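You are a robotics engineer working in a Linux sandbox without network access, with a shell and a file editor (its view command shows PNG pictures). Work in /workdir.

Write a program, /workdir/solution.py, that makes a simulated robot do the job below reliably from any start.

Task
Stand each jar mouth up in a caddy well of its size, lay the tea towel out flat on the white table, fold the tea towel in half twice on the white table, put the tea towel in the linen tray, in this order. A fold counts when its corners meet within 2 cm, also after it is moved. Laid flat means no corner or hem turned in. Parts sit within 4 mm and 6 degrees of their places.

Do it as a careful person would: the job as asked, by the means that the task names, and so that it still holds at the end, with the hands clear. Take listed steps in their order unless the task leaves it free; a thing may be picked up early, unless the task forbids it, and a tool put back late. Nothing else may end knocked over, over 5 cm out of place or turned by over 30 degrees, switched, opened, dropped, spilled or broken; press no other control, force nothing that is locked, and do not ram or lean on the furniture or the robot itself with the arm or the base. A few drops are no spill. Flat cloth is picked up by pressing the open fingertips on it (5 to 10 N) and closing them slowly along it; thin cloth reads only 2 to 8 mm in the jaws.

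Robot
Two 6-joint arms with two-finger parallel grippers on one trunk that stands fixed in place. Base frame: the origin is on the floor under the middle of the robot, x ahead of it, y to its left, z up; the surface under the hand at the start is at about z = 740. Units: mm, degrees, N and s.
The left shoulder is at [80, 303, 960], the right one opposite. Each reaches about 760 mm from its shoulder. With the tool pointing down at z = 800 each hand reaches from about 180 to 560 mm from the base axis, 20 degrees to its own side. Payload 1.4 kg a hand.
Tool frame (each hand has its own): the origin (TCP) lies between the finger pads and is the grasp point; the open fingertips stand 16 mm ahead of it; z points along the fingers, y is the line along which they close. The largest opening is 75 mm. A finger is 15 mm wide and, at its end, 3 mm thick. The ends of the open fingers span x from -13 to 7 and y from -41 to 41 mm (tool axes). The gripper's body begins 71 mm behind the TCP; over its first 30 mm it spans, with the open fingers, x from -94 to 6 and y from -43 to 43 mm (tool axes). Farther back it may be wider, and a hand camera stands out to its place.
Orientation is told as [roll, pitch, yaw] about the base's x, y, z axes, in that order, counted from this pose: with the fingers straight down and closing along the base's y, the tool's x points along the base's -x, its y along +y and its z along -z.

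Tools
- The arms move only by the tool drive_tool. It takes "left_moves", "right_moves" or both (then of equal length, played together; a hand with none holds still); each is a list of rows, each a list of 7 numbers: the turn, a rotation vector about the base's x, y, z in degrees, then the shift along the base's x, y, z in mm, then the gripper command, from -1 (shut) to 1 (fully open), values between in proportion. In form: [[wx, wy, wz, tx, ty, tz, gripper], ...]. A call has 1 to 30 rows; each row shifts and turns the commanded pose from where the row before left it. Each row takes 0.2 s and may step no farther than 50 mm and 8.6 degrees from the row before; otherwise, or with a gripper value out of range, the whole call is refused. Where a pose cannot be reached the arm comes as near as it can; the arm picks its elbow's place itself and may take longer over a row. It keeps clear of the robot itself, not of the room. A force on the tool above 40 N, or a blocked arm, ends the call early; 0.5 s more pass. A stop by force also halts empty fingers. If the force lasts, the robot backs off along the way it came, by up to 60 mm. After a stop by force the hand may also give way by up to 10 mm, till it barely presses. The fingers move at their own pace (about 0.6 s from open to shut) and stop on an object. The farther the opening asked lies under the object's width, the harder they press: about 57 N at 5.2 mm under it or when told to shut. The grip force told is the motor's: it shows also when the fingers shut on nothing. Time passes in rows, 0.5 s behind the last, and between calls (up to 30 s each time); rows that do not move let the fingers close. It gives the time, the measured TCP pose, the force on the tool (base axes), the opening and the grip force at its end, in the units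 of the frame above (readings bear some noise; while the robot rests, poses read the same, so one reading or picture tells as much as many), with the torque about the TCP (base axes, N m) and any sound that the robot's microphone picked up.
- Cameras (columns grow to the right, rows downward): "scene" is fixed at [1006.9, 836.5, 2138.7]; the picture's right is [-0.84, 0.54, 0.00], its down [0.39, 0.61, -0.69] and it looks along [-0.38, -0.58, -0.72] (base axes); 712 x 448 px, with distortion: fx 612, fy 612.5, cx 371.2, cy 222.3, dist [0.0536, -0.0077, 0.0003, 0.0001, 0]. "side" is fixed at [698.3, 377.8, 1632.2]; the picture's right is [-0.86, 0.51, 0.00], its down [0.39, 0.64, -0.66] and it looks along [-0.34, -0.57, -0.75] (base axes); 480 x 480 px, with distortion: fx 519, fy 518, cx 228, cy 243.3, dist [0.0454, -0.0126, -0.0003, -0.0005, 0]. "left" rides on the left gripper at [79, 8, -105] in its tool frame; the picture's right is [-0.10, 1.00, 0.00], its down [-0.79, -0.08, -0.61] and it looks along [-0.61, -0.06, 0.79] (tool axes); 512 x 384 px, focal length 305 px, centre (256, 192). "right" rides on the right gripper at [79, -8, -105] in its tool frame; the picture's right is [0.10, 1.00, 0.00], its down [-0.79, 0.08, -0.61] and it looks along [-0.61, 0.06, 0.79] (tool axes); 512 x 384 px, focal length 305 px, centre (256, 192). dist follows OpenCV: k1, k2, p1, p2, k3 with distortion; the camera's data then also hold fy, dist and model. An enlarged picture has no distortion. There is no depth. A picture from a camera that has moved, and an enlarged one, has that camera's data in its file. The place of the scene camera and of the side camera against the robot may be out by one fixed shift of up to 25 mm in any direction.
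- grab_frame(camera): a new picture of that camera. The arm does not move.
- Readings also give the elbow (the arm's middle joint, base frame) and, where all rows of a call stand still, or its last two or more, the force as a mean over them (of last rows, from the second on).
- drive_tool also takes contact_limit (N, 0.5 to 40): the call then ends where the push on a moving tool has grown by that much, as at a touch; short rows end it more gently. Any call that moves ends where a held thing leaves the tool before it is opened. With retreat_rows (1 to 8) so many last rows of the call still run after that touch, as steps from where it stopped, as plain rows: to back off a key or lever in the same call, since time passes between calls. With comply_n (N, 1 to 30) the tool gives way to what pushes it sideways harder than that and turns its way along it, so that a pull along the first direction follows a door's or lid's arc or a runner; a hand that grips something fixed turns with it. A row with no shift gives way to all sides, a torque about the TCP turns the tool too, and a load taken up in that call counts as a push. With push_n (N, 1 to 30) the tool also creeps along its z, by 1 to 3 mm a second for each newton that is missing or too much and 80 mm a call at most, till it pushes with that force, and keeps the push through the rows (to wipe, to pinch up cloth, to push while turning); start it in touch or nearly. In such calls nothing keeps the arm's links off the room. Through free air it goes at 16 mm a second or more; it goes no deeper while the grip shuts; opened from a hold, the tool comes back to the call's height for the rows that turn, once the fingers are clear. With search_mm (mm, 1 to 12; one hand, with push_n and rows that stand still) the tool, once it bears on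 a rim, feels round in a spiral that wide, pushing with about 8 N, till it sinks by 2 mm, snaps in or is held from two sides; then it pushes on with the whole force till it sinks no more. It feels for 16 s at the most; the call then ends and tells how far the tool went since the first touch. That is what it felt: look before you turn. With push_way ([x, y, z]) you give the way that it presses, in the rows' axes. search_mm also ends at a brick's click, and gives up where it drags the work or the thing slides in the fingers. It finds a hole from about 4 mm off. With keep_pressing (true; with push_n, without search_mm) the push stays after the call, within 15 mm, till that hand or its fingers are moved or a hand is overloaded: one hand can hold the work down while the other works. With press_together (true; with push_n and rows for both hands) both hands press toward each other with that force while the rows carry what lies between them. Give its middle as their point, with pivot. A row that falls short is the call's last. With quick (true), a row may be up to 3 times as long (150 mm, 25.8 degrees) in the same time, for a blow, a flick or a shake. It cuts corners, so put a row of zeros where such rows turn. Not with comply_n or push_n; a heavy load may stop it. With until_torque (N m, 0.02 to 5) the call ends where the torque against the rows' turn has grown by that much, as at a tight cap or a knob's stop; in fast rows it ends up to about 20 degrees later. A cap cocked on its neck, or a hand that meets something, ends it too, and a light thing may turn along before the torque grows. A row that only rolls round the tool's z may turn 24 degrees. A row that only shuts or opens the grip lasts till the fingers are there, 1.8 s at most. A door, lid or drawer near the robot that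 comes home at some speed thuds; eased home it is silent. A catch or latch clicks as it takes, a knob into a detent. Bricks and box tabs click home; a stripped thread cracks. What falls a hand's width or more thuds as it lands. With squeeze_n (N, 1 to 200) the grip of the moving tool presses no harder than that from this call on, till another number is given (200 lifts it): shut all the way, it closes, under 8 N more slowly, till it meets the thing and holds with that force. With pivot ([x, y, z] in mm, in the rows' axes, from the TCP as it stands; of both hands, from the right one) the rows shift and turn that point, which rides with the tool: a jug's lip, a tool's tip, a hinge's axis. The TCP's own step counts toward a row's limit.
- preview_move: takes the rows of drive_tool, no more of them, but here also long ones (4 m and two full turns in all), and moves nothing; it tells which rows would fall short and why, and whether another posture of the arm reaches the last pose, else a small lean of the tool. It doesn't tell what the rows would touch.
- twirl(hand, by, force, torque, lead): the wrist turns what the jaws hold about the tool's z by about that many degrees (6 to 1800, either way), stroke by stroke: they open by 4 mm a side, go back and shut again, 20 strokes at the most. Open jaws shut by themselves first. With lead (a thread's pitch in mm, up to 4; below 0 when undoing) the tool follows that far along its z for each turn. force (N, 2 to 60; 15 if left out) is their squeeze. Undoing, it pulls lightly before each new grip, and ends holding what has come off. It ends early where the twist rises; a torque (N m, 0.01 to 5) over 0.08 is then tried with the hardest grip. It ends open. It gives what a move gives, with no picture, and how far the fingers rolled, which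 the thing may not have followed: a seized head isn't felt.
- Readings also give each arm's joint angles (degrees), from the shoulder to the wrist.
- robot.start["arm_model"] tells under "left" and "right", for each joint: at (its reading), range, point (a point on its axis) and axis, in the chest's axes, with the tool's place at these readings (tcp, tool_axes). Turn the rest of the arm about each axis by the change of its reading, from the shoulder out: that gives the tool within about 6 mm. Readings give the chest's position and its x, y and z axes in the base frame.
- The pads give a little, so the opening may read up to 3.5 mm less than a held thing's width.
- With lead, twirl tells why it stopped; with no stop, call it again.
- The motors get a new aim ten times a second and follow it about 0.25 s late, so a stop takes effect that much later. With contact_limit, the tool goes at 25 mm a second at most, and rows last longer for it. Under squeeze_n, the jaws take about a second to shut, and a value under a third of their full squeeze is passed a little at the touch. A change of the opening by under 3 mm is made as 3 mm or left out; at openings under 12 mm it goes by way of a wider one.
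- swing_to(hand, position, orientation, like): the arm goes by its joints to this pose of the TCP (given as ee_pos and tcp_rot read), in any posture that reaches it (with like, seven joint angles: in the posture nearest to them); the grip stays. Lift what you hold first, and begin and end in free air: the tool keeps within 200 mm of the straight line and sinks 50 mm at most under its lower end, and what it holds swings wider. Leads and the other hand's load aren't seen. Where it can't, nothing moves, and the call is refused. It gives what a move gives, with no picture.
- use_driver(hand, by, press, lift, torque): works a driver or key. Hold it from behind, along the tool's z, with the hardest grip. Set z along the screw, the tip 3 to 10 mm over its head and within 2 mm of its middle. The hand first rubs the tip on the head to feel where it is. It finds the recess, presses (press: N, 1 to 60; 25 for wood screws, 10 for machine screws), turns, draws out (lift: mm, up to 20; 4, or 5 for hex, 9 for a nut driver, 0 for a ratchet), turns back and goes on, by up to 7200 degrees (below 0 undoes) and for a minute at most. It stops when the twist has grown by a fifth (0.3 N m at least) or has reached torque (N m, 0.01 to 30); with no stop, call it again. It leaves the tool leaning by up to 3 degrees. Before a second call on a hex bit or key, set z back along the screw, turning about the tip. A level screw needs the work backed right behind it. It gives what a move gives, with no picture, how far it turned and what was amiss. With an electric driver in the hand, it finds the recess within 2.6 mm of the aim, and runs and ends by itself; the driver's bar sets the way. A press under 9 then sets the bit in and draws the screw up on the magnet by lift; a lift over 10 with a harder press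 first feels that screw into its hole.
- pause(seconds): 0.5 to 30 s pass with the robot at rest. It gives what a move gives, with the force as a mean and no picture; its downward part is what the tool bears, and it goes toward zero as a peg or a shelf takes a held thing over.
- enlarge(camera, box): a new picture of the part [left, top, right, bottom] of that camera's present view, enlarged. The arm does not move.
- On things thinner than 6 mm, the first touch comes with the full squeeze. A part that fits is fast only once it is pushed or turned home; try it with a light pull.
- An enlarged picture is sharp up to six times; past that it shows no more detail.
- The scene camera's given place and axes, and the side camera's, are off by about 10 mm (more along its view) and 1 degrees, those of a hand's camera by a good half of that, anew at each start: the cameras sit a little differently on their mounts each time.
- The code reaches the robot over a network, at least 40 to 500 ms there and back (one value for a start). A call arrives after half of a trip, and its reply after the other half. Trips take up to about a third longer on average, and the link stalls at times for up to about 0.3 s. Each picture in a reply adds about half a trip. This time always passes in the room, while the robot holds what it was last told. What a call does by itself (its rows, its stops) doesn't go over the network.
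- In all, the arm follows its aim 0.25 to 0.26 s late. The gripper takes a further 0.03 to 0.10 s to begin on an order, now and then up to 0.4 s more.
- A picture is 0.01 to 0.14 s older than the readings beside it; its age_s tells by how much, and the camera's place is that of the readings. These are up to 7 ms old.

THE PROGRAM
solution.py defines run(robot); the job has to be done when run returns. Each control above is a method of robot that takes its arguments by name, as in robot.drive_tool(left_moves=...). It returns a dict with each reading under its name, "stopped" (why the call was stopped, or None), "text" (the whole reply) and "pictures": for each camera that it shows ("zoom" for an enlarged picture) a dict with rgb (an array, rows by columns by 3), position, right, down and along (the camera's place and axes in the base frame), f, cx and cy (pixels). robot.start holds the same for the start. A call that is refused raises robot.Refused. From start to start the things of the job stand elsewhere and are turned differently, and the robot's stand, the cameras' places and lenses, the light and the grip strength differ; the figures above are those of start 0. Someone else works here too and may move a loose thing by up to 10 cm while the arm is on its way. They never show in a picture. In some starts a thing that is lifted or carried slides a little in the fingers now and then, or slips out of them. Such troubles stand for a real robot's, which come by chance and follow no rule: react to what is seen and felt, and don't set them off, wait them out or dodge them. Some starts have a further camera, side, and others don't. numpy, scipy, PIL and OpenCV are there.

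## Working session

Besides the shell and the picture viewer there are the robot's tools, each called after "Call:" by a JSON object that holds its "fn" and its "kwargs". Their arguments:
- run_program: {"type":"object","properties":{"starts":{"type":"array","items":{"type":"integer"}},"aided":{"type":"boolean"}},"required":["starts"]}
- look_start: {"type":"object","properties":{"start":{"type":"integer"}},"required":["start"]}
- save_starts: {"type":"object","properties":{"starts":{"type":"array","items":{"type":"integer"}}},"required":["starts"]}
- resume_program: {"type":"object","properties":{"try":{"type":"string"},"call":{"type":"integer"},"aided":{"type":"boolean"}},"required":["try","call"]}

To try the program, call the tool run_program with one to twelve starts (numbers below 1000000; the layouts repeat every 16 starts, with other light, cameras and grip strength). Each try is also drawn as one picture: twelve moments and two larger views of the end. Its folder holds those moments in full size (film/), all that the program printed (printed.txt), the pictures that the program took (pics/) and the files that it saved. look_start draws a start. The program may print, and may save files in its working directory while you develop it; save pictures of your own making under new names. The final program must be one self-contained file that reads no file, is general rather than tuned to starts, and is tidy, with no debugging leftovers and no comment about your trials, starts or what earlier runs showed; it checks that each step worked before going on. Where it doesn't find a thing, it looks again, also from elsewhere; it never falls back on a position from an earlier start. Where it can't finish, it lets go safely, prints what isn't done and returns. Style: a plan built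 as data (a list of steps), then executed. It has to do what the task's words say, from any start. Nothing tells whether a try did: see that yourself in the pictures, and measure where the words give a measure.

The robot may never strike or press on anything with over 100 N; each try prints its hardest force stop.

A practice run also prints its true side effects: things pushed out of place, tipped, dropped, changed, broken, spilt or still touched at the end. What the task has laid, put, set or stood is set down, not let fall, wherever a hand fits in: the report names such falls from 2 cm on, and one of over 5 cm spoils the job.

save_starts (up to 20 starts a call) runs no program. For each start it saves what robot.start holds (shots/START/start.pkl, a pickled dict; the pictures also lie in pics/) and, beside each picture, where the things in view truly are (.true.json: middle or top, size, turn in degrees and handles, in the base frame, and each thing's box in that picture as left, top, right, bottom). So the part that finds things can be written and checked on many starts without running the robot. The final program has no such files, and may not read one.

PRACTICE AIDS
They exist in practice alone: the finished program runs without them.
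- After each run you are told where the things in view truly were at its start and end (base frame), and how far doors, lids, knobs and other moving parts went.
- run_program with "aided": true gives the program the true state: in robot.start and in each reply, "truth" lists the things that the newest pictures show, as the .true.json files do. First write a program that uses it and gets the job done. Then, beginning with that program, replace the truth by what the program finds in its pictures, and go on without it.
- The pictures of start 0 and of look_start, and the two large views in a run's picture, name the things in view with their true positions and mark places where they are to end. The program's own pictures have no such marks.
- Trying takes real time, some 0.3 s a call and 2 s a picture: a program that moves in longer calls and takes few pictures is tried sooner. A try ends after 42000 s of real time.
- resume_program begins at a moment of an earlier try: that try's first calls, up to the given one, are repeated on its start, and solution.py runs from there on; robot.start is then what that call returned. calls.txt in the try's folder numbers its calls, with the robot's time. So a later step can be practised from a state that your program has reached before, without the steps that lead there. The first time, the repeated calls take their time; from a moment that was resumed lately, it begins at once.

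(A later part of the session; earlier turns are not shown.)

View /workdir/view/a.png

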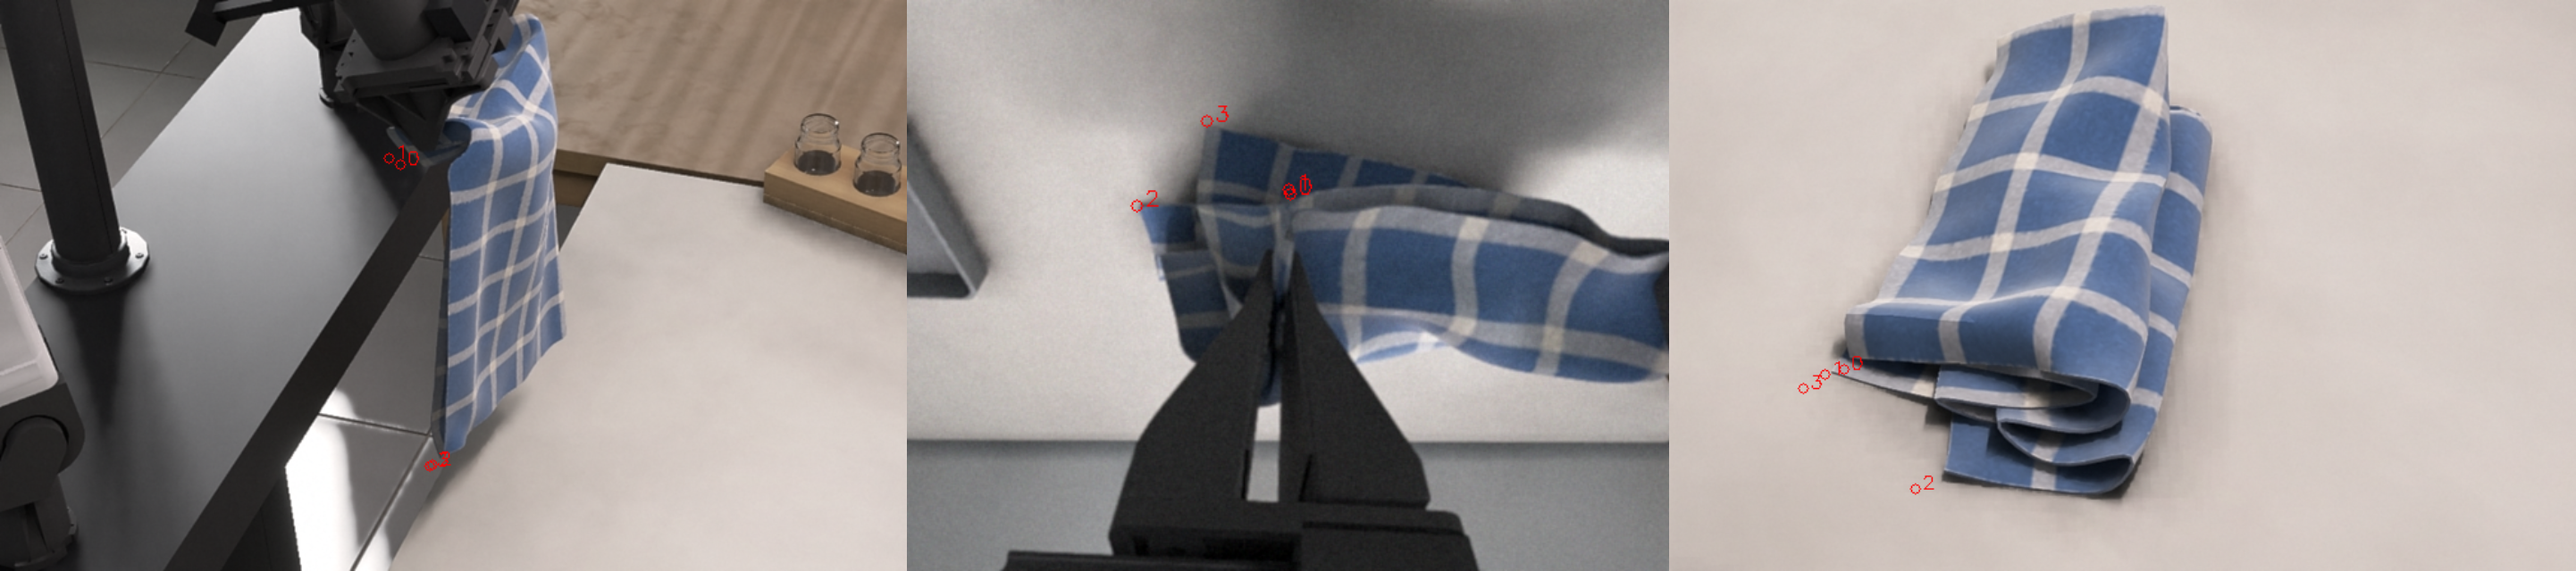

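```bash
cd /workdir; cat src/10_arm.py src/20_rig.py; grep -n "" runs/053_start1/calls.txt | sed -n '325,380p' | cut -c1-70 | awk 'NR%3==0'; cat runs/053_start1/out.txt | cut -c1-220 | head -20
```

```text
# --------------------------------------------------------------------------------------------- arm

SHOULDER_OUT, UPPER_ARM, FOREARM, WRIST_LINK = 20.0, 264.0, 252.25, 74.0
FOREARM_BEND = 13.76 * DEG
WRIST_TO_TCP = np.array([44.0, 0.0, 166.4])
JOINT_LOW = np.array([-146, -86, 24, -87, -87, -117]) * DEG
JOINT_HIGH = np.array([146, 116, 172, 87, 87, 117]) * DEG
JOINT_RESERVE = np.array([6, 5, 7, 3, 5, 3]) * DEG
LEAST_WRIST_OUT = 80.0
STIFFNESS = np.array([80.0, 80.0, 80.0, 10.0, 10.0, 10.0])  # N m per radian of lag
FRICTION_LAG = np.array([0.35, 0.75, 0.5, 0.8, 0.8, 0.85]) * DEG
FRICTION_PER_LOAD = np.array([0, 0.05, 0.08, 0, 0, 0]) * DEG
GEAR_PLAY = np.array([0.19, 0.04, 0.05, 0.08, 0.06, 0.05]) * DEG
SAG_PER_LOAD = np.array([0, 0.05, 0.05, 0.45, 0.45, 0]) * DEG
FULL_OPENING = 75.0
FINGERTIP = np.array([0.0, 0.0, 16.0])
CAMERA_MOUNT = {
    "left": (np.array([79.3, 7.9, -104.7]), from_rotvec(np.array([-28.45, -31.37, 91.73]) * DEG)),
    "right": (np.array([79.3, -7.9, -104.7]), from_rotvec(np.array([-30.55, -27.72, 81.1]) * DEG)),
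}

# Balls (x, y, z, radius; tool axes) that cover the hand. A finger's y counts from its pad.
FINGER_BALLS = np.array([
    [-1, 1.5, 13, 3], [4, 2, 6, 3], [-11, 2, 5, 3], [2, 4, -12, 5], [-20, 4, -13, 5],
    [-1, 8, -34, 8], [-36, 8, -33, 8], [-6, 12, -58, 13], [-42, 12, -57, 13], [-80, 12, -61, 13]])
HAND_BALLS = np.array([
    [-20, -22, -85, 28], [-20, 22, -85, 28], [-68, -22, -85, 28], [-68, 22, -85, 28],
    [-50, 0, -122, 42], [-44, 0, -166, 36], [-44, 0, -205, 38],
    [88, 0, -117, 27], [52, 0, -126, 12], [18, 0, -136, 12]])
LIMB_RADII = np.array([46, 46, 46, 46, 46, 46, 46, 66, 52, 50, 46])
FINGER_COUNT = 2 * len(FINGER_BALLS)
HAND_COUNT = FINGER_COUNT + len(HAND_BALLS)

TRUNK_MIDDLE, TRUNK_HALF = np.array([57.0, 0.0]), np.array([123.0, 463.0])
TRUNK_BOTTOM, TRUNK_TOP = 838.0, 892.0
MAST_PLACE, MAST_RADIUS = np.array([-40.0, 0.0]), 35.0


class Arm:
    """Kinematics of one arm, with what has been learnt of its joints and its camera.

    Joint angles are the true ones unless a name says `read`. The motors' readings differ from
    them by fixed offsets, by sag under gravity and by gear play.
    """

    def __init__(self, name, reading):
        self.name = name
        self.side = 1 if name == "left" else -1
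        self.base = np.array([60.0, 300.0 * self.side, 960.0])
        self.offset = np.zeros(6)
        self.mount_error = np.zeros(6)
        self.sense = np.zeros(6)
        self.friction = np.ones(6)
        self.take(reading)
        self.aim = self.read.copy()
        self.opening = self.width

    def take(self, reading):
        position = np.array(reading[self.name + "_ee_pos"], float)
        turn = Rotation.from_euler("xyz", reading[self.name + "_tcp_rot"], degrees=True)
        self.read = self.inverse(position, turn.as_matrix() @ attitude(0, 0))
        self.angles = list(reading[self.name + "_joint angles"])
        self.width = reading[self.name + "_width"]
        self.grip_force = reading[self.name + "_grip_force"]
        self.force = np.array(reading[self.name + "_ft_force"], float)

    @property
    def joints(self):
        return self.to_true(self.read, self.sense)

    @property
    def pose(self):
        return self.forward(self.joints)

    @property
    def tip(self):
        return self.tip_at(self.joints)

    def tip_at(self, q):
        position, tool = self.forward(q)
        return position + tool @ FINGERTIP

    def to_true(self, read, sense):
        return read + self.offset + SAG_PER_LOAD * self.gravity_load(read) - GEAR_PLAY * sense

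    def to_read(self, joints, sense):
        return joints - self.offset - SAG_PER_LOAD * self.gravity_load(joints) + GEAR_PLAY * sense

    def dead_band(self, joints):
        """How far each joint trails its command while it moves."""
        return self.friction * (FRICTION_LAG + FRICTION_PER_LOAD * abs(self.gravity_load(joints)))

    def chain(self, q):
        """A point on each joint's axis, those axes, and the tool's pose."""
        q = np.moveaxis(np.asarray(q, float), -1, 0)
        swivel = turn_about(2, q[0])
        out, across = swivel[..., 0], swivel[..., 1]

        def link(length, pitch):
            return length * (np.sin(pitch)[..., None] * out + np.cos(pitch)[..., None] * UP)

        shoulder = self.base + SHOULDER_OUT * out
        elbow = shoulder + link(UPPER_ARM, q[1])
        wrist = elbow + link(FOREARM, q[1] + q[2] - FOREARM_BEND)
        pitched = swivel @ turn_about(1, q[1] + q[2] + q[3])
        hub = wrist + WRIST_LINK * pitched[..., 2]
        tool = pitched @ turn_about(0, q[4]) @ turn_about(2, q[5])
        points = np.stack([self.base + 0 * out, shoulder, elbow, wrist, hub, hub], axis=-2)
        axes = np.stack([swivel[..., 2], across, across, across, pitched[..., 0], tool[..., 2]], -2)
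        return points, axes, hub + tool @ WRIST_TO_TCP, tool

    def forward(self, q):
        return self.chain(q)[2:]

    def inverse(self, position, tool):
        """Joint angles for tool poses; the elbow comes out straight where they are too far."""
        hub = position - tool @ WRIST_TO_TCP - self.base
        swivel = bearing(hub)
        local = turn_about(2, -swivel) @ tool
        pitch = np.arctan2(local[..., 0, 2], local[..., 2, 2]) % (2 * np.pi)
        out = norm(hub[..., :2]) - SHOULDER_OUT - WRIST_LINK * np.sin(pitch)
        up = hub[..., 2] - WRIST_LINK * np.cos(pitch)
        cosine = (out ** 2 + up ** 2 - UPPER_ARM ** 2 - FOREARM ** 2) / (2 * UPPER_ARM * FOREARM)
        bend = np.arccos(np.clip(cosine, -1, 1))
        shoulder = np.arctan2(out, up) - np.arctan2(
            FOREARM * np.sin(bend), UPPER_ARM + FOREARM * np.cos(bend))
        elbow = bend + FOREARM_BEND
        return np.stack([swivel, shoulder, elbow, pitch - shoulder - elbow,
                         np.arcsin(np.clip(-local[..., 1, 2], -1, 1)),
                         np.arctan2(local[..., 1, 0], local[..., 1, 1])], axis=-1)

    def reach_tip(self, tip, tool):
        """Joint angles that bring the point between the fingertips to `tip`."""
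        return self.inverse(tip - tool @ FINGERTIP, tool)

    def shift_tip(self, q, shift):
        """Postures like q with the fingertips shifted; the hand leans over where the joints would run out."""
        leans = np.outer(np.arange(0, 40, 2), [1, -1]).reshape(-1, *[1] * q.ndim) * DEG
        postures = self.reach_tip(self.tip_at(q) + shift, self.forward(q + leans * np.eye(6)[3])[1])
        slack = np.minimum(self.slack(postures), np.minimum(self.slack(q), 0) - DEG)
        return np.take_along_axis(postures, slack.argmax(axis=0)[None, ..., None], axis=0)[0]

    def slack(self, q):
        """The least angle that any joint has left of its working range; below 0 out of reach."""
        read = q - self.offset
        pitches = np.cumsum(read[..., 1:4], axis=-1) - [0, FOREARM_BEND, 0]
        wrist_out = SHOULDER_OUT + np.sin(pitches) @ [UPPER_ARM, FOREARM, WRIST_LINK]
        ranges = np.minimum(read - JOINT_LOW, JOINT_HIGH - read) - JOINT_RESERVE
        return np.minimum(ranges.min(axis=-1), (wrist_out - LEAST_WRIST_OUT) / UPPER_ARM)

    def jacobian(self, q, point):
        """How a point that rides on the tool shifts, and how the tool turns, with each joint."""
        points, axes, _, _ = self.chain(q)
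        return np.vstack([np.cross(axes, point - points).T, axes.T])

    def gravity_load(self, q):
        """The torque of the arm's own weight on each joint, in N m."""
        points, axes, _, tool = self.chain(q)
        middles = (points[..., 1:4, :] + points[..., 2:5, :]) / 2
        links = [(middles[..., 0, :], 1.5, 2), (middles[..., 1, :], 1.0, 3),
                 (middles[..., 2, :], 0.8, 4), (points[..., 4, :] + 70 * tool[..., 2], 0.8, 6)]
        load = np.zeros(np.shape(q))
        for middle, mass, carriers in links:
            moment = np.cross(middle[..., None, :] - points, -9.81e-3 * mass * UP)
            load[..., :carriers] += (moment * axes).sum(axis=-1)[..., :carriers]
        return load

    def camera_in_tool(self):
        place, axes = CAMERA_MOUNT[self.name]
        return place + self.mount_error[:3], from_rotvec(self.mount_error[3:]) @ axes

    def camera(self, q):
        position, tool = self.forward(q)
        place, axes = self.camera_in_tool()
        return position + tool @ place, tool @ axes

    def balls(self, q, opening):
        """Centres and radii of balls that cover the fingers, the hand and the arm, in this order."""
        points, axes, position, tool = self.chain(q)
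        finger = FINGER_BALLS + [0, opening / 2, 0, 0]
        hand = np.vstack([finger, finger * [1, -1, 1, 1], HAND_BALLS])
        shoulder, elbow, wrist, hub = np.moveaxis(points[..., 1:5, :], -2, 0)
        crest = elbow + 55 * unit(np.cross(wrist - elbow, axes[..., 2, :]))
        limb = [hub - 65 * axes[..., 4, :]]
        limb += [wrist + t * (crest - wrist) for t in np.linspace(0, 1, 6)]
        limb += [elbow + t * (shoulder - elbow) for t in np.linspace(0, 0.6, 4)]
        centres = position[..., None, :] + hand[:, :3] @ np.swapaxes(tool, -1, -2)
        return (np.concatenate([centres, np.stack(limb, axis=-2)], axis=-2),
                np.concatenate([hand[:, 3], LIMB_RADII]))

    def own_gap(self, centres, radii):
        """Distance from the hand to the arm's own shoulder."""
        return (norm(centres - self.base) - radii)[..., :HAND_COUNT].min(axis=-1) - 80


# ------------------------------------------------------------------------------------------ motion

ROW_SHIFT, ROW_TURN, ROWS_PER_CALL = 48.0, 8.3 * DEG, 30


def row_lengths(arm, joints):
    """The length of each step of a joint path, in rows at full speed."""
    position, tool = arm.forward(joints)
    turn = norm(to_rotvec(tool[1:] @ np.swapaxes(tool[:-1], 1, 2)))
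    swing = abs(np.diff(joints, axis=0)).max(axis=1) / 1.3
    return np.maximum(norm(np.diff(position, axis=0)) / ROW_SHIFT, np.maximum(turn, swing) / ROW_TURN)


def resample(values, stations, wanted):
    return np.stack([np.interp(wanted, stations, column) for column in np.transpose(values)], axis=1)


class Rig:
    """Moves the two arms along joint paths, making up for the friction of their soft joints."""

    def __init__(self, robot):
        self.robot = robot
        self.arms = [Arm(name, robot.start) for name in ("left", "right")]

    def other(self, arm):
        return self.arms[arm is self.arms[0]]

    def call(self, control, **arguments):
        try:
            reply = getattr(self.robot, control)(**arguments)
        except self.robot.Refused as refusal:
            raise Trouble(f"{control} was refused: {refusal}") from refusal
        if "left_ee_pos" in reply:
            for arm in self.arms:
                arm.take(reply)
        return reply

    def send(self, aims, openings=None, **options):
        """Commands, for each arm, a series of joint aims (as read), one row each, and perhaps of openings.

        Returns why the arms did not get through it, if they did not.
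        """
        series = {}
        for arm, joints in aims.items():
            jaws = np.full(len(joints), arm.opening) if openings is None else openings
            series[arm] = np.column_stack([[arm.aim, *np.clip(joints, JOINT_LOW, JOINT_HIGH)], [jaws[0], *jaws]])
        while True:
            lengths = np.max([row_lengths(arm, s[:, :6]) for arm, s in series.items()], axis=0)
            if lengths.max() <= 1:
                break
            steps = np.hstack([0] + [i + np.arange(1, n + 1) / n for i, n in enumerate(lengths // 1 + 1)])
            series = {arm: resample(s, np.arange(len(s)), steps) for arm, s in series.items()}
        for first in range(0, len(lengths), ROWS_PER_CALL):
            parts = {arm: s[first:first + ROWS_PER_CALL + 1] for arm, s in series.items()}
            reply = self.call("drive_tool", **options, **{arm.name + "_moves": self.rows(arm, part) for arm, part in parts.items()})
            for arm, part in parts.items():
                arm.aim, arm.opening = part[-1, :6], part[-1, 6]
            fault = reply["stopped"] or next((key for key in reply if "out of reach" in key), None)
            if fault:
                for arm in self.arms:
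                    self.resync(arm)
                if "left the tool" in fault:
                    raise Slip("something slipped from the fingers")
                return fault
        return None

    @staticmethod
    def rows(arm, series):
        position, tool = arm.forward(series[:, :6])
        turns = to_rotvec(tool[1:] @ np.swapaxes(tool[:-1], 1, 2)) / DEG
        grips = np.clip(2 * series[1:, 6] / FULL_OPENING - 1, -1, 1)
        return np.column_stack([turns, np.diff(position, axis=0), grips]).tolist()

    def follow(self, paths, speed=1.0, press=0.0, rest=1, sliding=False, opening=None):
        """Runs equally long joint paths together; `press` is a downward force and `opening` that of the jaws at their end."""
        paths = {arm: np.vstack([arm.joints, path]) for arm, path in paths.items()}
        lengths = np.max([row_lengths(arm, path) for arm, path in paths.items()], axis=0)
        stations = np.concatenate([[0], np.cumsum(lengths + 1e-6)])
        pace = np.concatenate([[0.6], np.ones(int(stations[-1] / (0.92 * speed))), [0.55, 0.2]])
        wanted = stations[-1] * np.cumsum(pace) / pace.sum()
        aims, steady = {}, {}
        for arm, path in paths.items():
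            joints = resample(path, stations, wanted)
            senses = self.senses(path[0], joints, arm.sense)
            aim = arm.to_read(joints, senses) + senses * arm.dead_band(joints)
            torque = arm.jacobian(joints[-1], arm.forward(joints[-1])[0])[2] * -press / 1000
            aims[arm] = np.vstack([aim + sliding * torque / STIFFNESS] + [aim[-1] + torque / STIFFNESS] * rest)
            arm.sense = senses[-1]
            steady[arm] = (joints[-1] - joints[max(len(joints) - 6, 0)]) * arm.sense > 3 * DEG
        shares = np.pad(wanted / wanted[-1], (1, rest), constant_values=(0, 1))[:-1]
        fault = self.send(aims, opening and arm.opening + shares * (opening - arm.opening))
        if fault and any(norm(arm.tip - arm.tip_at(path[-1])) > 35 for arm, path in paths.items()):
            raise Trouble(f"a move fell short: {fault}")
        if not (press or fault):
            for arm, moved in steady.items():
                ratio = (arm.aim - arm.read) * arm.sense / arm.dead_band(arm.read)
                arm.friction[moved] *= np.clip(ratio[moved], 0.6, 1.6) ** 0.2

    @staticmethod
    def senses(start, joints, sense):
        """The direction in which each joint is travelling at each point of a path."""
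        farthest, senses = start, []
        for q in joints:
            sense = np.where(abs(q - farthest) > 0.08 * DEG, np.sign(q - farthest), sense)
            farthest = np.where((q - farthest) * sense > 0, q, farthest)
            senses.append(sense)
        return np.array(senses)

    def settle(self, goals, within=1.0, point=FINGERTIP, tries=4):
        """Nudges sticking joints till a point on each tool is that near to where it should be."""
        for _ in range(tries):
            aims = {}
            for arm, goal in goals.items():
                (position, tool), (wanted, axes) = arm.pose, arm.forward(goal)
                error = goal - arm.joints
                near = norm(position + tool @ point - wanted - axes @ point) < within
                if near and abs(error).max() < within * 0.8 * DEG:
                    continue
                moving = abs(error) > 0.07 * DEG
                sense = np.where(moving, np.sign(error), arm.sense)
                reversal = (sense - arm.sense) * (0.85 * arm.dead_band(goal) + GEAR_PLAY)
                aims[arm] = [arm.aim + moving * error + reversal] * 2
                arm.sense = sense
            if not aims:
                return
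            self.send(aims)

    def set_jaws(self, openings, **options):
        for arm, opening in openings.items():
            arm.opening = opening
        self.send({arm: [arm.aim] * 2 for arm in openings}, **options)

    def resync(self, arm):
        """Makes the command known again after a call that has shifted it by itself."""
        position, tool = arm.forward(arm.read)
        angles = Rotation.from_matrix(tool @ attitude(0, 0).T).as_euler("xyz", degrees=True)
        arm.aim, arm.sense = arm.read.copy(), np.zeros(6)
        self.call("swing_to", hand=arm.name, position=position.tolist(), orientation=angles.tolist(),
                  like=arm.angles)

    def wait(self, seconds):
        self.call("pause", seconds=seconds)


327:327 668.8 s grab_frame
330:330 671.6 s enlarge
333:333 692.0 s drive_tool
336:336 697.8 s enlarge
339:339 700.2 s drive_tool
342:342 706.3 s drive_tool
345:345 720.6 s drive_tool
348:348 726.3 s drive_tool
351:351 733.4 s grab_frame
354:354 739.3 s grab_frame
357:357 743.7 s grab_frame
360:360 747.8 s enlarge
363:363 761.7 s drive_tool
366:366 766.8 s enlarge
369:369 777.8 s drive_tool
372:372 784.8 s drive_tool
375:375 791.3 s grab_frame
378:378 797.7 s drive_tool
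[6 671s r5 c2] see_towel ('t006', 'area 1.00 seen 1.00 rag 9', 'sides', array([382., 316., 386., 310.]), 'err', array([10.,  3.,  8.,  7.]))
[6 671s r13 c10] best_haul ('c1.1 gap79 r [ 441 -131]>[ 562 -136] l [456 145]>[562 165]', ['MIDDLE_PINCH'], np.float64(1.9))
[12 698s r27 c10] sight right 0.98 [-2.2 -2.9] true [[1.0, -3.0], [24.0, 310.0]]
[13 698s r27 c10] sight left 0.98 [6.3 5.7] true [[6.0, -3.0], [-17.0, -316.0]]
[22 722s r74 c10] pinch ([array([1., 2., 8.]), array([-1.,  1.,  3.])], ([[644, 152, 6], [287, 178, 1], [265, -132, 1], [620, -162, 2]], [357, 356, 315, 310, 473, 475], [(2.7, 11), (2.7, 12)]))
[26 733s r99 c10] carry ([array([-2.,  2.,  0.]), array([-2., -1., -1.])], ([[396, 176, 1], [388, 177, 2], [379, -134, 2], [391, -141, 1]], [8, 14, 317, 311, 311, 318], [(2.7, 12), (2.7, 13)]))
[30 739s r105 c10] run (([[396, 176, 1], [388, 177, 2], [379, -133, 2], [391, -140, 1]], [8, 14, 316, 310, 310, 317], [(41.7, 0), (41.7, 0)]), '')
[36 747s r112 c12] see_towel ('t036', 'area 0.48 seen 1.00 rag 7', 'sides', array([180., 316., 191., 310.]), 'err', array([12.,  5.,  4., 10.]))
[36 747s r112 c12] pale [0.78 0.62 0.  ] [array([1., 0., 0.])]
[36 747s r115 c14] best_haul ('c2.7 gap46 l [547 138]>[307  44] r [ 405 -106]>[581 -57]', ['RESTING_TOUCH'], np.float64(26.5))
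[46 781s r153 c14] run (([[299, -92, 1], [298, -100, 1], [607, -80, 5], [611, -72, 1]], [8, 10, 312, 309, 308, 314], [(13.7, 0), (13.7, 0)]), '')
[52 791s r161 c16] see_towel ('t052', 'area 0.49 seen 1.00 rag 13', 'sides', array([187., 311., 191., 316.]), 'err', array([ 5.,  3.,  3., 11.]))
[52 791s r163 c17] best_haul ('c2.4 gap45 r [345 -79]>[537 -70] l [323  66]>[519  93]', ['DOUBLE_HEM_PINCH'], np.float64(5.0))
[58 808s r173 c18] sight right 0.96 [-8.  -0.4] true [[-0.0, -3.0], [1.0, 5.0]]
[59 808s r173 c18] sight left 0.83 [-8.8 -4.5] true [[-0.0, -3.0], [1.0, 5.0]]
[66 821s r191 c18] send stopped in row 5 (left hand): the force on the tool passed its limit at 48 N (the readings are from after the stop); the commanded pose is now the measured one
[76 841s r254 c18] send stopped in row 4 (left hand): the force on the tool passed its limit at 48 N (the readings are from after the stop); the commanded pose is now the measured one
[86 861s r320 c18] send stopped in row 3 (left hand): the force on the tool passed its limit at 53 N (the readings are from after the stop); the commanded pose is now the measured one
[89 864s r331 c18] send TROUBLE something slipped from the fingers
[99 883s r391 c18] send stopped in row 3 (left hand): the force on the tool passed its limit at 47 N (the readings are from after the stop); the commanded pose is now the measured one
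```

```bash
cd /workdir; grep -n "def attitude" -A6 src/00_head.py; cat > /tmp/e.py <<'E'
import sys; sys.path.insert(0,'/workdir/dev'); from ed import *
sub('72_towel_haul.py',
('''    place does. They draw the cloth over the table by `drag` and let go at the height `drop`, the inner
    finger lower by the angle `tilt`.
''','''    place does. They draw the cloth over the table by `drag` and let go at the height `drop`.
'''),
('''    tilt: float = 0.0
    lean: float = 0.0
''',''),
('''    `marks` are the patches of cloth by which the hand's camera checks the first and the last point.
''','''    `marks` are the patches of cloth by which the hand's camera checks the first and the last point.
    `leans`, if any, are the angles by which the fingers should point left of their line at each point.
'''),
('''    marks: tuple = ()
''','''    marks: tuple = ()
    leans: np.ndarray = None
'''),
('''        costs = []
        for index, (tip, yaw) in enumerate(zip(tips, yaws)):''','''        leans, costs = np.zeros(len(tips)) if pull.leans is None else np.pad(pull.leans, (1, 2), mode="edge"), []
        for index, (tip, yaw) in enumerate(zip(tips, yaws)):'''),
('''            askew = cant + np.cos(flip) * kind.tilt * np.clip((index - TOP) / (len(tips) - 3 - TOP), 0, 1) if kind.tilt else cant
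            posture = (kind.strictness * twist ** 2 + (4 if kind.tilt else 1) * askew ** 2 + (4 if kind.lean else 0.3) * (lean - kind.lean) ** 2) * (3 if at_rest else 0.3)
''','''            posture = (kind.strictness * twist ** 2 + cant ** 2 + 0.3 * lean ** 2) * (3 if at_rest else 0.3)
            if pull.leans is not None:
                posture += 3 * ((lean - leans[index] * np.cos(flip)) ** 2 + twist ** 2 + cant ** 2)
'''))
s=open('/workdir/dev/kit5.py').read()
s=s[s.index('def hands'):]
s=s.replace("            options.append((crossing,pulls[::1 if along@closed>0 else -1],kind,True))",
"""            for p in pulls: p.leans=np.array(leans)*DEG*np.sign(left_of(heading(p.outward[-1]))@way)
            options.append((crossing,pulls[::1 if along@closed>0 else -1],kind,True))""")
s=s.replace("pick=np.array([-1,0,0])):","pick=np.array([-1,0,0]),leans=(0,20,50,75,90,90,90,90,85,75,65,50,40,35)):")
s=s.replace("tell(st,'back')","tell(st,'back',hands(st)); film(st,surroundings(np.array([pull.track[TOP+3],pull.track[-1],h.pulls[1].track[-1]]),70),['scene'],'back')")
s=s.replace("['scene'],'hang')","['scene','side'],'hang')")
open('/workdir/dev/kit5.py','w').write(s)
E
python3 /tmp/e.py; cat > dev/x_r.py <<'E'
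def experiment(robot):
    st=take_over(robot,'/workdir/runs/026_start1/t325.pk'); watch_work(st,False); w=TowelWork(st); lenient(); rig=st.rig; n=variant()
    st.room.towel=table_points(st.room.table)[:,:2]; Zfold.back=22
    tw=w.towel; q=true_box(st,tw); k=replace(DOUBLE_HEM_PINCH,opening=64,lead=32,cant=3.2*DEG,force=6,drop=30,bulk=1,strictness=6,within=3)
    way=np.array([1.,0,0]); h=best_of(Zfold,st,z_folds(st,q,np.array([0,1.,0]),k,52,30,np.array([530.,5,740]),way,pick=way))
    cams=[p.arm.name+'!' for p in h.pulls]
    h.approach(tw); h.pinch(); film(st,None,cams,'shut'); say(hands(st))
    h.carry(); film(st,None,cams[:1],'laid'); h.release(); c=loc(st,way,'free'); film(st,None,cams[:1],'free')
    st.park(); film(st,surroundings(c.mean(0),45),['scene'],'end');  film(st,surroundings(c.mean(0)+[-80,90,0],125),['scene','side'],'end')
E
cat dev/t47.py; cat build.py
```

```text
97:def attitude(yaw, lean):
98-    """Tool axes with the fingers leaning from straight down toward the heading `yaw`."""
99-    return turn_about(2, yaw) @ turn_about(1, np.pi - np.asarray(lean))
100-
101-
102-def outside_prism(beside, above):
103-    """Distance from an upright prism, given the distances beside and above it."""
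import sys,pickle,numpy as np; sys.path.insert(0,'/workdir/dev'); import sol; from sol import *
np.set_printoptions(precision=1,suppress=True,linewidth=200)
exec(open('/workdir/dev/kit4.py').read())
st,known=pickle.load(open('/workdir/runs/026_start1/t325.pk','rb'))
for x0,y0,ang in [(455,5,0),(440,5,0),(470,5,0),(455,5,20),(455,-60,0),(455,60,0)]:
  for way in (-1,1):
    q=at_height(np.array([x0,y0])+np.array([[-157,95],[-157,-95],[157,-95],[157,95]])@turn_about(2,ang*DEG)[:2,:2].T,740.)
    k=replace(DOUBLE_HEM_PINCH,tilt=50*DEG,drop=12)
    o=sorted(hem_overs(st,q,np.array([-.62,.78,0]),np.array([0,1.,0]),k,48,8,(50,0),end=np.array([way,0,0])),key=lambda o:o[0])[0]
    h=Turnover(st,*o[1:]); print(x0,y0,ang,way,round(o[0],1),round(h.cost,1),end=' ')
    for a,p in h.paths.items():
        if p is not None:
            for i in (SUBSTEPS,-2*SUBSTEPS-1):
                T=a.forward(p[i])[1]; print(a.name[0],'cant',round(np.arcsin(T[2,1])/DEG),'z',(T[:,2]*100).round(),end=' | ')
    print()
import glob,sys
s=''.join(open(f).read() for f in sorted(glob.glob('/workdir/src/*.py'))).rstrip()+'\n'
open('/workdir/dev/sol.py','w').write(s)
if len(sys.argv)>1:
    s+='\n\n'+''.join(open('/workdir/dev/'+f+'.py').read() for f in ('harness','jr','tw','kit','kit2','kit3','kit4','kit5'))+open('/workdir/dev/'+sys.argv[1]).read()
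open('/workdir/solution.py','w').write(s)
compile(s,'solution.py','exec'); print(len(s.split('\n')),'lines')
```

```bash
cd /workdir; python3 build.py x_r.py; cat > dev/t48.py <<'E'
import sys,pickle,numpy as np; sys.path.insert(0,'/workdir/dev'); import sol; from sol import *
sys.modules['__main__'].__dict__.update({k:v for k,v in sol.__dict__.items() if isinstance(v,type)})
np.set_printoptions(precision=1,suppress=True,linewidth=200)
exec(open('/workdir/dev/kit5.py').read())
st,known=pickle.load(open('/workdir/runs/026_start1/t325.pk','rb'))
def show(h):
    for a,p in h.paths.items():
        if p is None: continue
        T=a.forward(p[SUBSTEPS:-SUBSTEPS:SUBSTEPS])[1]
        print('   ',a.name[0],'lean',np.rint(np.arctan2(-T[:,2,0]*-1,-T[:,2,2])/DEG).astype(int),'cant',np.rint(np.arcsin(T[:,2,1])/DEG).astype(int),'yaw',np.rint(bearing(T[:,:,1])/DEG-90).astype(int))
if __name__=='__main__':
  k=replace(DOUBLE_HEM_PINCH,opening=64,lead=32,cant=3.2*DEG,force=6,drop=30,bulk=1,strictness=6,within=3); way=np.array([1.,0,0])
  for x0,e in [(455,530),(455,500),(420,530)]:
    q=at_height(np.array([x0,5])+np.array([[-157,95],[-157,-95],[157,-95],[157,95]]),740.)
    o=sorted(z_folds(st,q,np.array([0,1.,0]),k,52,30,np.array([e,5.,740]),way,pick=way),key=lambda o:o[0])[0]
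    h=Haul(st,*o[1:]); print(x0,e,round(o[0],1),round(h.cost,1),h.mutual_gap); show(h)
E
python3 dev/t48.py
```

```text
3305 linesTraceback (most recent call last):
  File "/workdir/dev/t48.py", line 16, in <module>
    h=Haul(st,*o[1:]); print(x0,e,round(o[0],1),round(h.cost,1),h.mutual_gap); show(h)
  File "/workdir/dev/sol.py", line 2325, in __init__
    costs[pull.arm], self.paths[pull.arm] = self.steer(pull)
                                            ~~~~~~~~~~^^^^^^
  File "/workdir/dev/sol.py", line 2361, in steer
    posture += 3 * ((lean - leans[index] * np.cos(flip)) ** 2 + twist ** 2 + cant ** 2)
                            ~~~~~^^^^^^^
IndexError: index 17 is out of bounds for axis 0 with size 17
```

```bash
cd /workdir; sed -i 's/leans=(0,20,50,75,90,90,90,90,85,75,65,50,40,35)/leans=(0,20,50,75,90,90,90,90,90,85,75,60,45,40,35)/' dev/kit5.py; python3 build.py x_r.py; python3 dev/t48.py
```

```text
3305 lines
455 530 0.0 1010.1 inf
    r lean [-30 -30 -50 -70 -80 -80 -80 -80 -60 -40 -70 -60 -50 -40 -30 -30] cant [3 3 3 3 3 3 3 3 3 3 3 3 3 3 3 3] yaw [0 0 0 0 0 0 0 0 0 0 0 0 0 0 0 0]
455 500 0.0 31.3 25.370308509367078
    r lean [-30 -30 -50 -70 -80 -80 -80 -70 -50 -40 -30 -40 -40 -40 -30 -30] cant [3 3 3 3 3 3 3 3 3 3 3 3 3 3 3 3] yaw [0 0 0 0 0 0 0 0 0 0 0 0 0 0 0 0]
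    l lean [-20 -20 -40 -60 -70 -80 -80 -80 -50 -40 -30 -50 -40 -40 -30 -30] cant [ -3 -18 -18 -18 -18  -3  -3  -3 -18 -18 -18 -18 -18 -18 -18 -18] yaw [  0   0 -15 -15 -15 -15 -15 -15 -15 -15   0   0   0   0   0   0]
420 530 0.0 1009.1 inf
    r lean [-20 -30 -50 -70 -80 -80 -80 -80 -60 -40 -70 -60 -50 -40 -30 -30] cant [3 3 3 3 3 3 3 3 3 3 3 3 3 3 3 3] yaw [0 0 0 0 0 0 0 0 0 0 0 0 0 0 0 0]
```

```bash
cd /workdir; sed -i 's/np.array(\[530.,5,740\])/np.array([500.,5,740])/' dev/x_r.py; python3 build.py x_r.py
```

```text
3305 lines
```

Call:
{"fn": "resume_program", "kwargs": {"try": "053_start1", "call": 377, "aided": true}}

```text
start 1: the program ran to its end; ended at 872 s after 41 calls; force stops 0; side effects: none; picture: runs/066_start1/film.png
truly, at the start (base frame, mm): jar caddy middle [563.0, 397.0, 757.0], turned -108.0 degrees; small washed jar middle [315.0, 358.0, 773.0], turned 122.0 degrees; small washed jar middle [332.0, 94.0, 773.0], turned -70.0 degrees; large washed jar middle [498.0, 188.0, 787.0], turned 0.0 degrees; large washed jar middle [415.0, 139.0, 787.0], turned -31.0 degrees; tea towel middle [500.0, -30.0, 761.0], its own corners [[495.0, -18.0, 745.0], [471.0, -165.0, 755.0], [515.0, -67.0, 799.0], [549.0, 115.0, 741.0]], 24% lying open; white table top [542.0, -35.0, 740.0], turned 90.0 degrees; tray top [442.0, -355.0, 744.0], turned -90.0 degrees; linen tray middle [442.0, -355.0, 752.0], turned -90.0 degrees
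truly, at the end (base frame, mm): jar caddy middle [559.0, 400.0, 757.0], turned -108.0 degrees; small washed jar middle [512.0, 415.0, 783.0], turned 52.0 degrees; small washed jar middle [453.0, 433.0, 783.0], turned -5.0 degrees; large washed jar middle [581.0, 392.0, 797.0], turned 5.0 degrees; large washed jar middle [655.0, 369.0, 797.0], turned -1.0 degrees; tea towel middle [364.0, -6.0, 747.0], its own corners [[438.0, -92.0, 745.0], [406.0, -112.0, 747.0], [430.0, -84.0, 774.0], [437.0, -91.0, 749.0]], 26% lying open; white table top [542.0, -35.0, 740.0], turned 90.0 degrees; tray top [442.0, -355.0, 744.0], turned -90.0 degrees; linen tray middle [442.0, -355.0, 752.0], turned -90.0 degrees
```

```bash
cd /workdir; dev/r2.sh 1
```

```text
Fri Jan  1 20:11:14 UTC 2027
runs/066_start1/
VARIANT 1
c30.2 gap22 r [587 -30]>[481 -62] l [575 78]>[481 72]
pinch [[ 0 22 3] [ 10 -18 6]] [[320 -98 1] [319 -107 2] [599 -41 30] [605 -38 13]] [9 18 292 289 287 294] [2.3 60 3.5 15]
[l [583 93 6] 4 -21 -1 2.3 60 r [592 -40 3] 5 -30 -2 3.5 15]
top 113 [[510 -78 33] [490 -87 48] [544 -46 334] [562 -46 328]] [27 19 301 294 305 292]
taut 133 [l [560 73 313] 3 -79 0 2.3 60 r [560 -60 315] 3 -79 2 3.5 14] [[535 -78 29] [513 -96 44] [544 -56 333] [562 -56 328]] [32 19 301 293 305 291]
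back [l [331 72 196] 17 -55 -2 2.3 60 r [330 -63 197] 3 -50 -1 3.5 14] [[447 -81 12] [416 -104 8] [324 -61 219] [338 -61 206]] [38 19 223 234 241 217]
look [[440 -82 12] [410 -103 7] [398 -59 142] [410 -59 126]] [37 20 120 142 138 127]
shift [-63. -0. -0]
laid [l [417 72 29] 18 -28 0 2.3 60 r [417 -61 30] 3 -30 0 3.5 14] [[441 -83 11] [410 -104 7] [421 -61 55] [429 -60 38]] [38 19 37 66 53 57]
free [[442 -84 5] [410 -104 7] [434 -76 34] [441 -83 9]] [38 27 4 46 31 37]
local [[10 3 -9] [-22 -18 -7] [2 11 20] [9 4 -5]]
```

View /workdir/view/a.png

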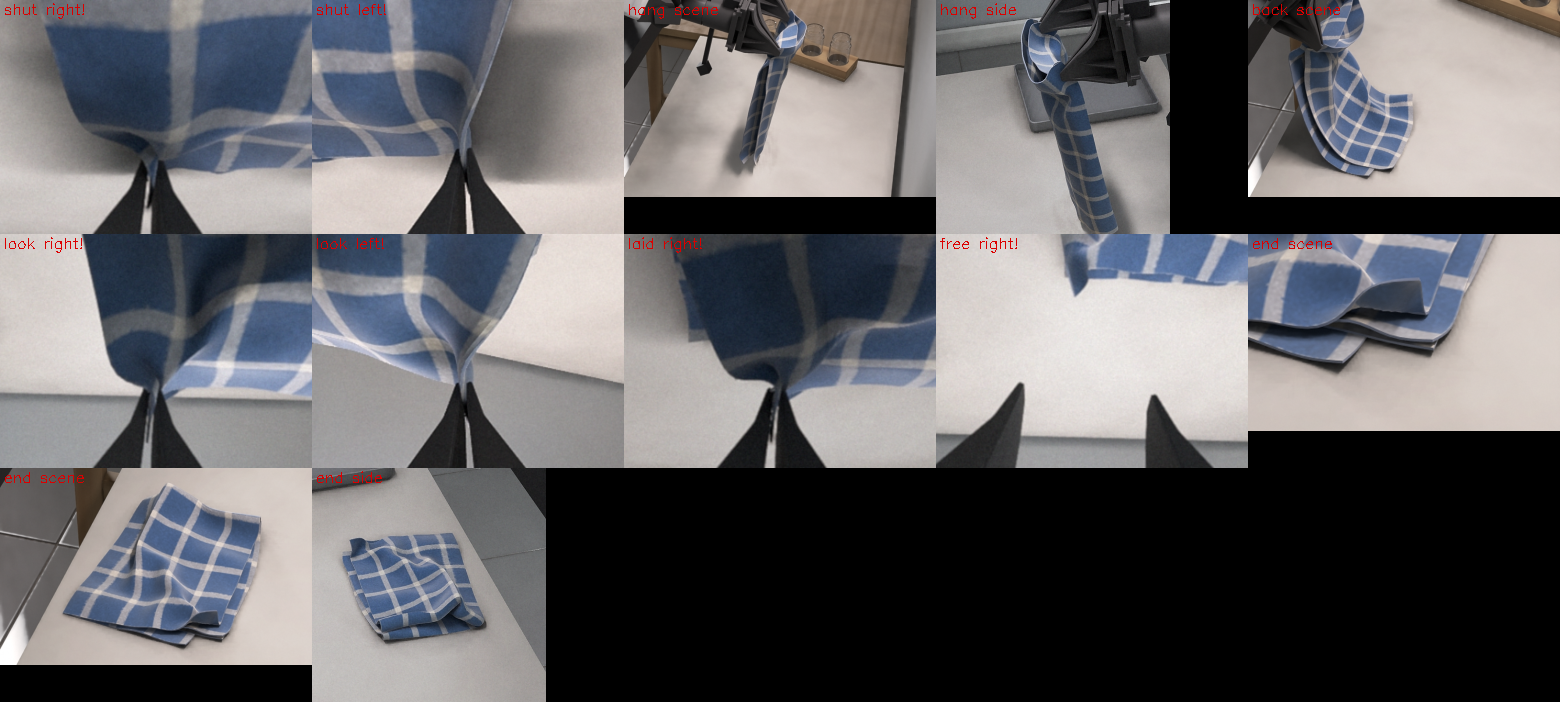

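```bash
cd /workdir
ls dev/old; grep -ln "def hook_run" dev/old/*; cat runs/044_start1/out.txt | cut -c1-260; ls runs/044_start1
```

```text
kit.py
kit2.py
[0 0s r5 c5] c1.3 gap74 r [ 441 -127]>[ 565 -136] l [462 145]>[565 164]
[7 699s r57 c6] pinched [array([-0.,  1.,  6.]), array([-3.,  3.,  3.])] [[640, 152, 7], [284, 175, 1], [265, -134, 1], [621, -161, 2]] [356, 356, 313, 308, 471, 475] 0.91 763.0 [(2.7, 11.8), (2.3, 28.7)]
[12 715s r92 c6] fold1 [[391, 167, 1], [385, 166, 2], [387, -142, 2], [397, -149, 1]] [6, 12, 316, 308, 309, 315] 0.51 757.0 [(41.7, 0.0), (42.5, 0.0)]
[12 715s r94 c8] slide c2.4 gap45 l [553 129]>[421 200] r [ 416 -106]>[545 -52]
[18 735s r121 c8] slid [[309, 91, 1], [306, 84, 2], [551, -96, 3], [556, -97, 1]] [8, 5, 309, 304, 305, 308] 0.51 755.0 [(13.7, 0.1), (14.4, 0.0)]
[18 735s r121 c8] open side 236.11207403150507
[18 735s r126 c14] c6.7 gap49 r [434  14]>[568 -39] l [525 136]>[638 120] [array([[ 0.51,  0.68, -0.53],
       [ 0.42,  0.73, -0.53]]), array([[ 0.  , -0.  , -1.  ],
       [ 0.31,  0.02, -0.95]])]
[18 735s r126 c14] ruck c0.4 gap999 r [434  14]>[434  14]
[24 757s r144 c14] pressed [-1.3  0.2 -0.1] [[309, 91, 1], [306, 84, 2], [551, -96, 3], [556, -97, 1]] [8, 5, 309, 304, 305, 308] 0.51 755.0 [(13.7, 0.1), (72.2, 0.1)]
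[25 760s r154 c14] rucked [-1.1  0.3 -0.2] [[320, 68, 1], [316, 65, 2], [530, -92, 3], [535, -94, 1]] [5, 5, 269, 265, 264, 270] 0.48 763.0 [(13.7, 0.1), (36.3, 0.1)]
[26 762s r158 c14] left [[320, 68, 1], [316, 65, 2], [530, -92, 3], [535, -94, 1]] [5, 5, 269, 265, 264, 270] 0.48 764.0 [(13.7, 0.1), (36.7, 0.2)]
[30 776s r166 c14] outside [ 0.4  1.2 -0.8] camera 1
[31 778s r171 c14] inside [ 1.6  0.8 -0.9] [-1. -2.  2.] [[320, 68, 1], [316, 65, 2], [529, -92, 3], [535, -94, 1]] [5, 6, 269, 264, 263, 270] 0.48 770.0 [(71.8, 0.1), (39.4, 0.0)]
[33 780s r174 c14] hooked [[321, 68, 1], [317, 65, 2], [528, -91, 4], [533, -93, 2]] [5, 5, 266, 262, 261, 267] 0.48 767.0 [(71.8, 0.0), (2.0, 60.0)]
[42 795s r215 c14] closed [-0.9 -0.5 14.3] [[330, 90, 1], [325, 92, 1], [541, -76, 3], [547, -78, 1]] [4, 6, 274, 273, 268, 279] 0.42 780.0 [(2.7, 59.9), (2.0, 59.8)]
[45 802s r232 c14] top [[270, 107, 68], [269, 110, 74], [301, 82, 54], [311, 93, 25]] [6, 32, 61, 46, 42, 66] 0.12 931.0 [(2.7, 59.8), (2.0, 59.8)]
[48 805s r242 c15] touch [[362, 73, 10], [364, 74, 14], [369, 67, 7], [372, 94, 1]] [4, 27, 25, 11, 9, 25] 0.14 871.0 [(2.7, 59.5), (2.0, 60.1)]
[51 810s r263 c15] laid [array([-0.,  1.,  1.]), array([-1., -4.,  3.])] [[455, 30, 1], [457, 31, 4], [456, 27, 1], [437, 68, 1]] [3, 46, 42, 5, 3, 43] 0.24 782.0 [(2.7, 60.1), (2.0, 60.2)]
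[55 816s r277 c15] unhooked [[454, 31, 1], [456, 33, 3], [456, 28, 1], [437, 68, 1]] [3, 45, 41, 5, 3, 40] 0.25 782.0 [(2.7, 60.1), (14.0, 0.0)]
[57 822s r284 c15] released [[458, 37, 1], [460, 39, 4], [459, 34, 1], [443, 76, 1]] [4, 44, 41, 5, 3, 40] 0.28 762.0 [(72.2, 0.0), (14.0, 0.0)]
[57 822s r284 c15] way/side [[7.0, -7.0], [8.0, -4.0], [10.0, -9.0], [-25.0, 19.0]]
[60 822s r286 c15] END maxrss 282
calls.txt
film
film.png
film1.png
log.pk
out.txt
pics
printed.txt
solution.py
```

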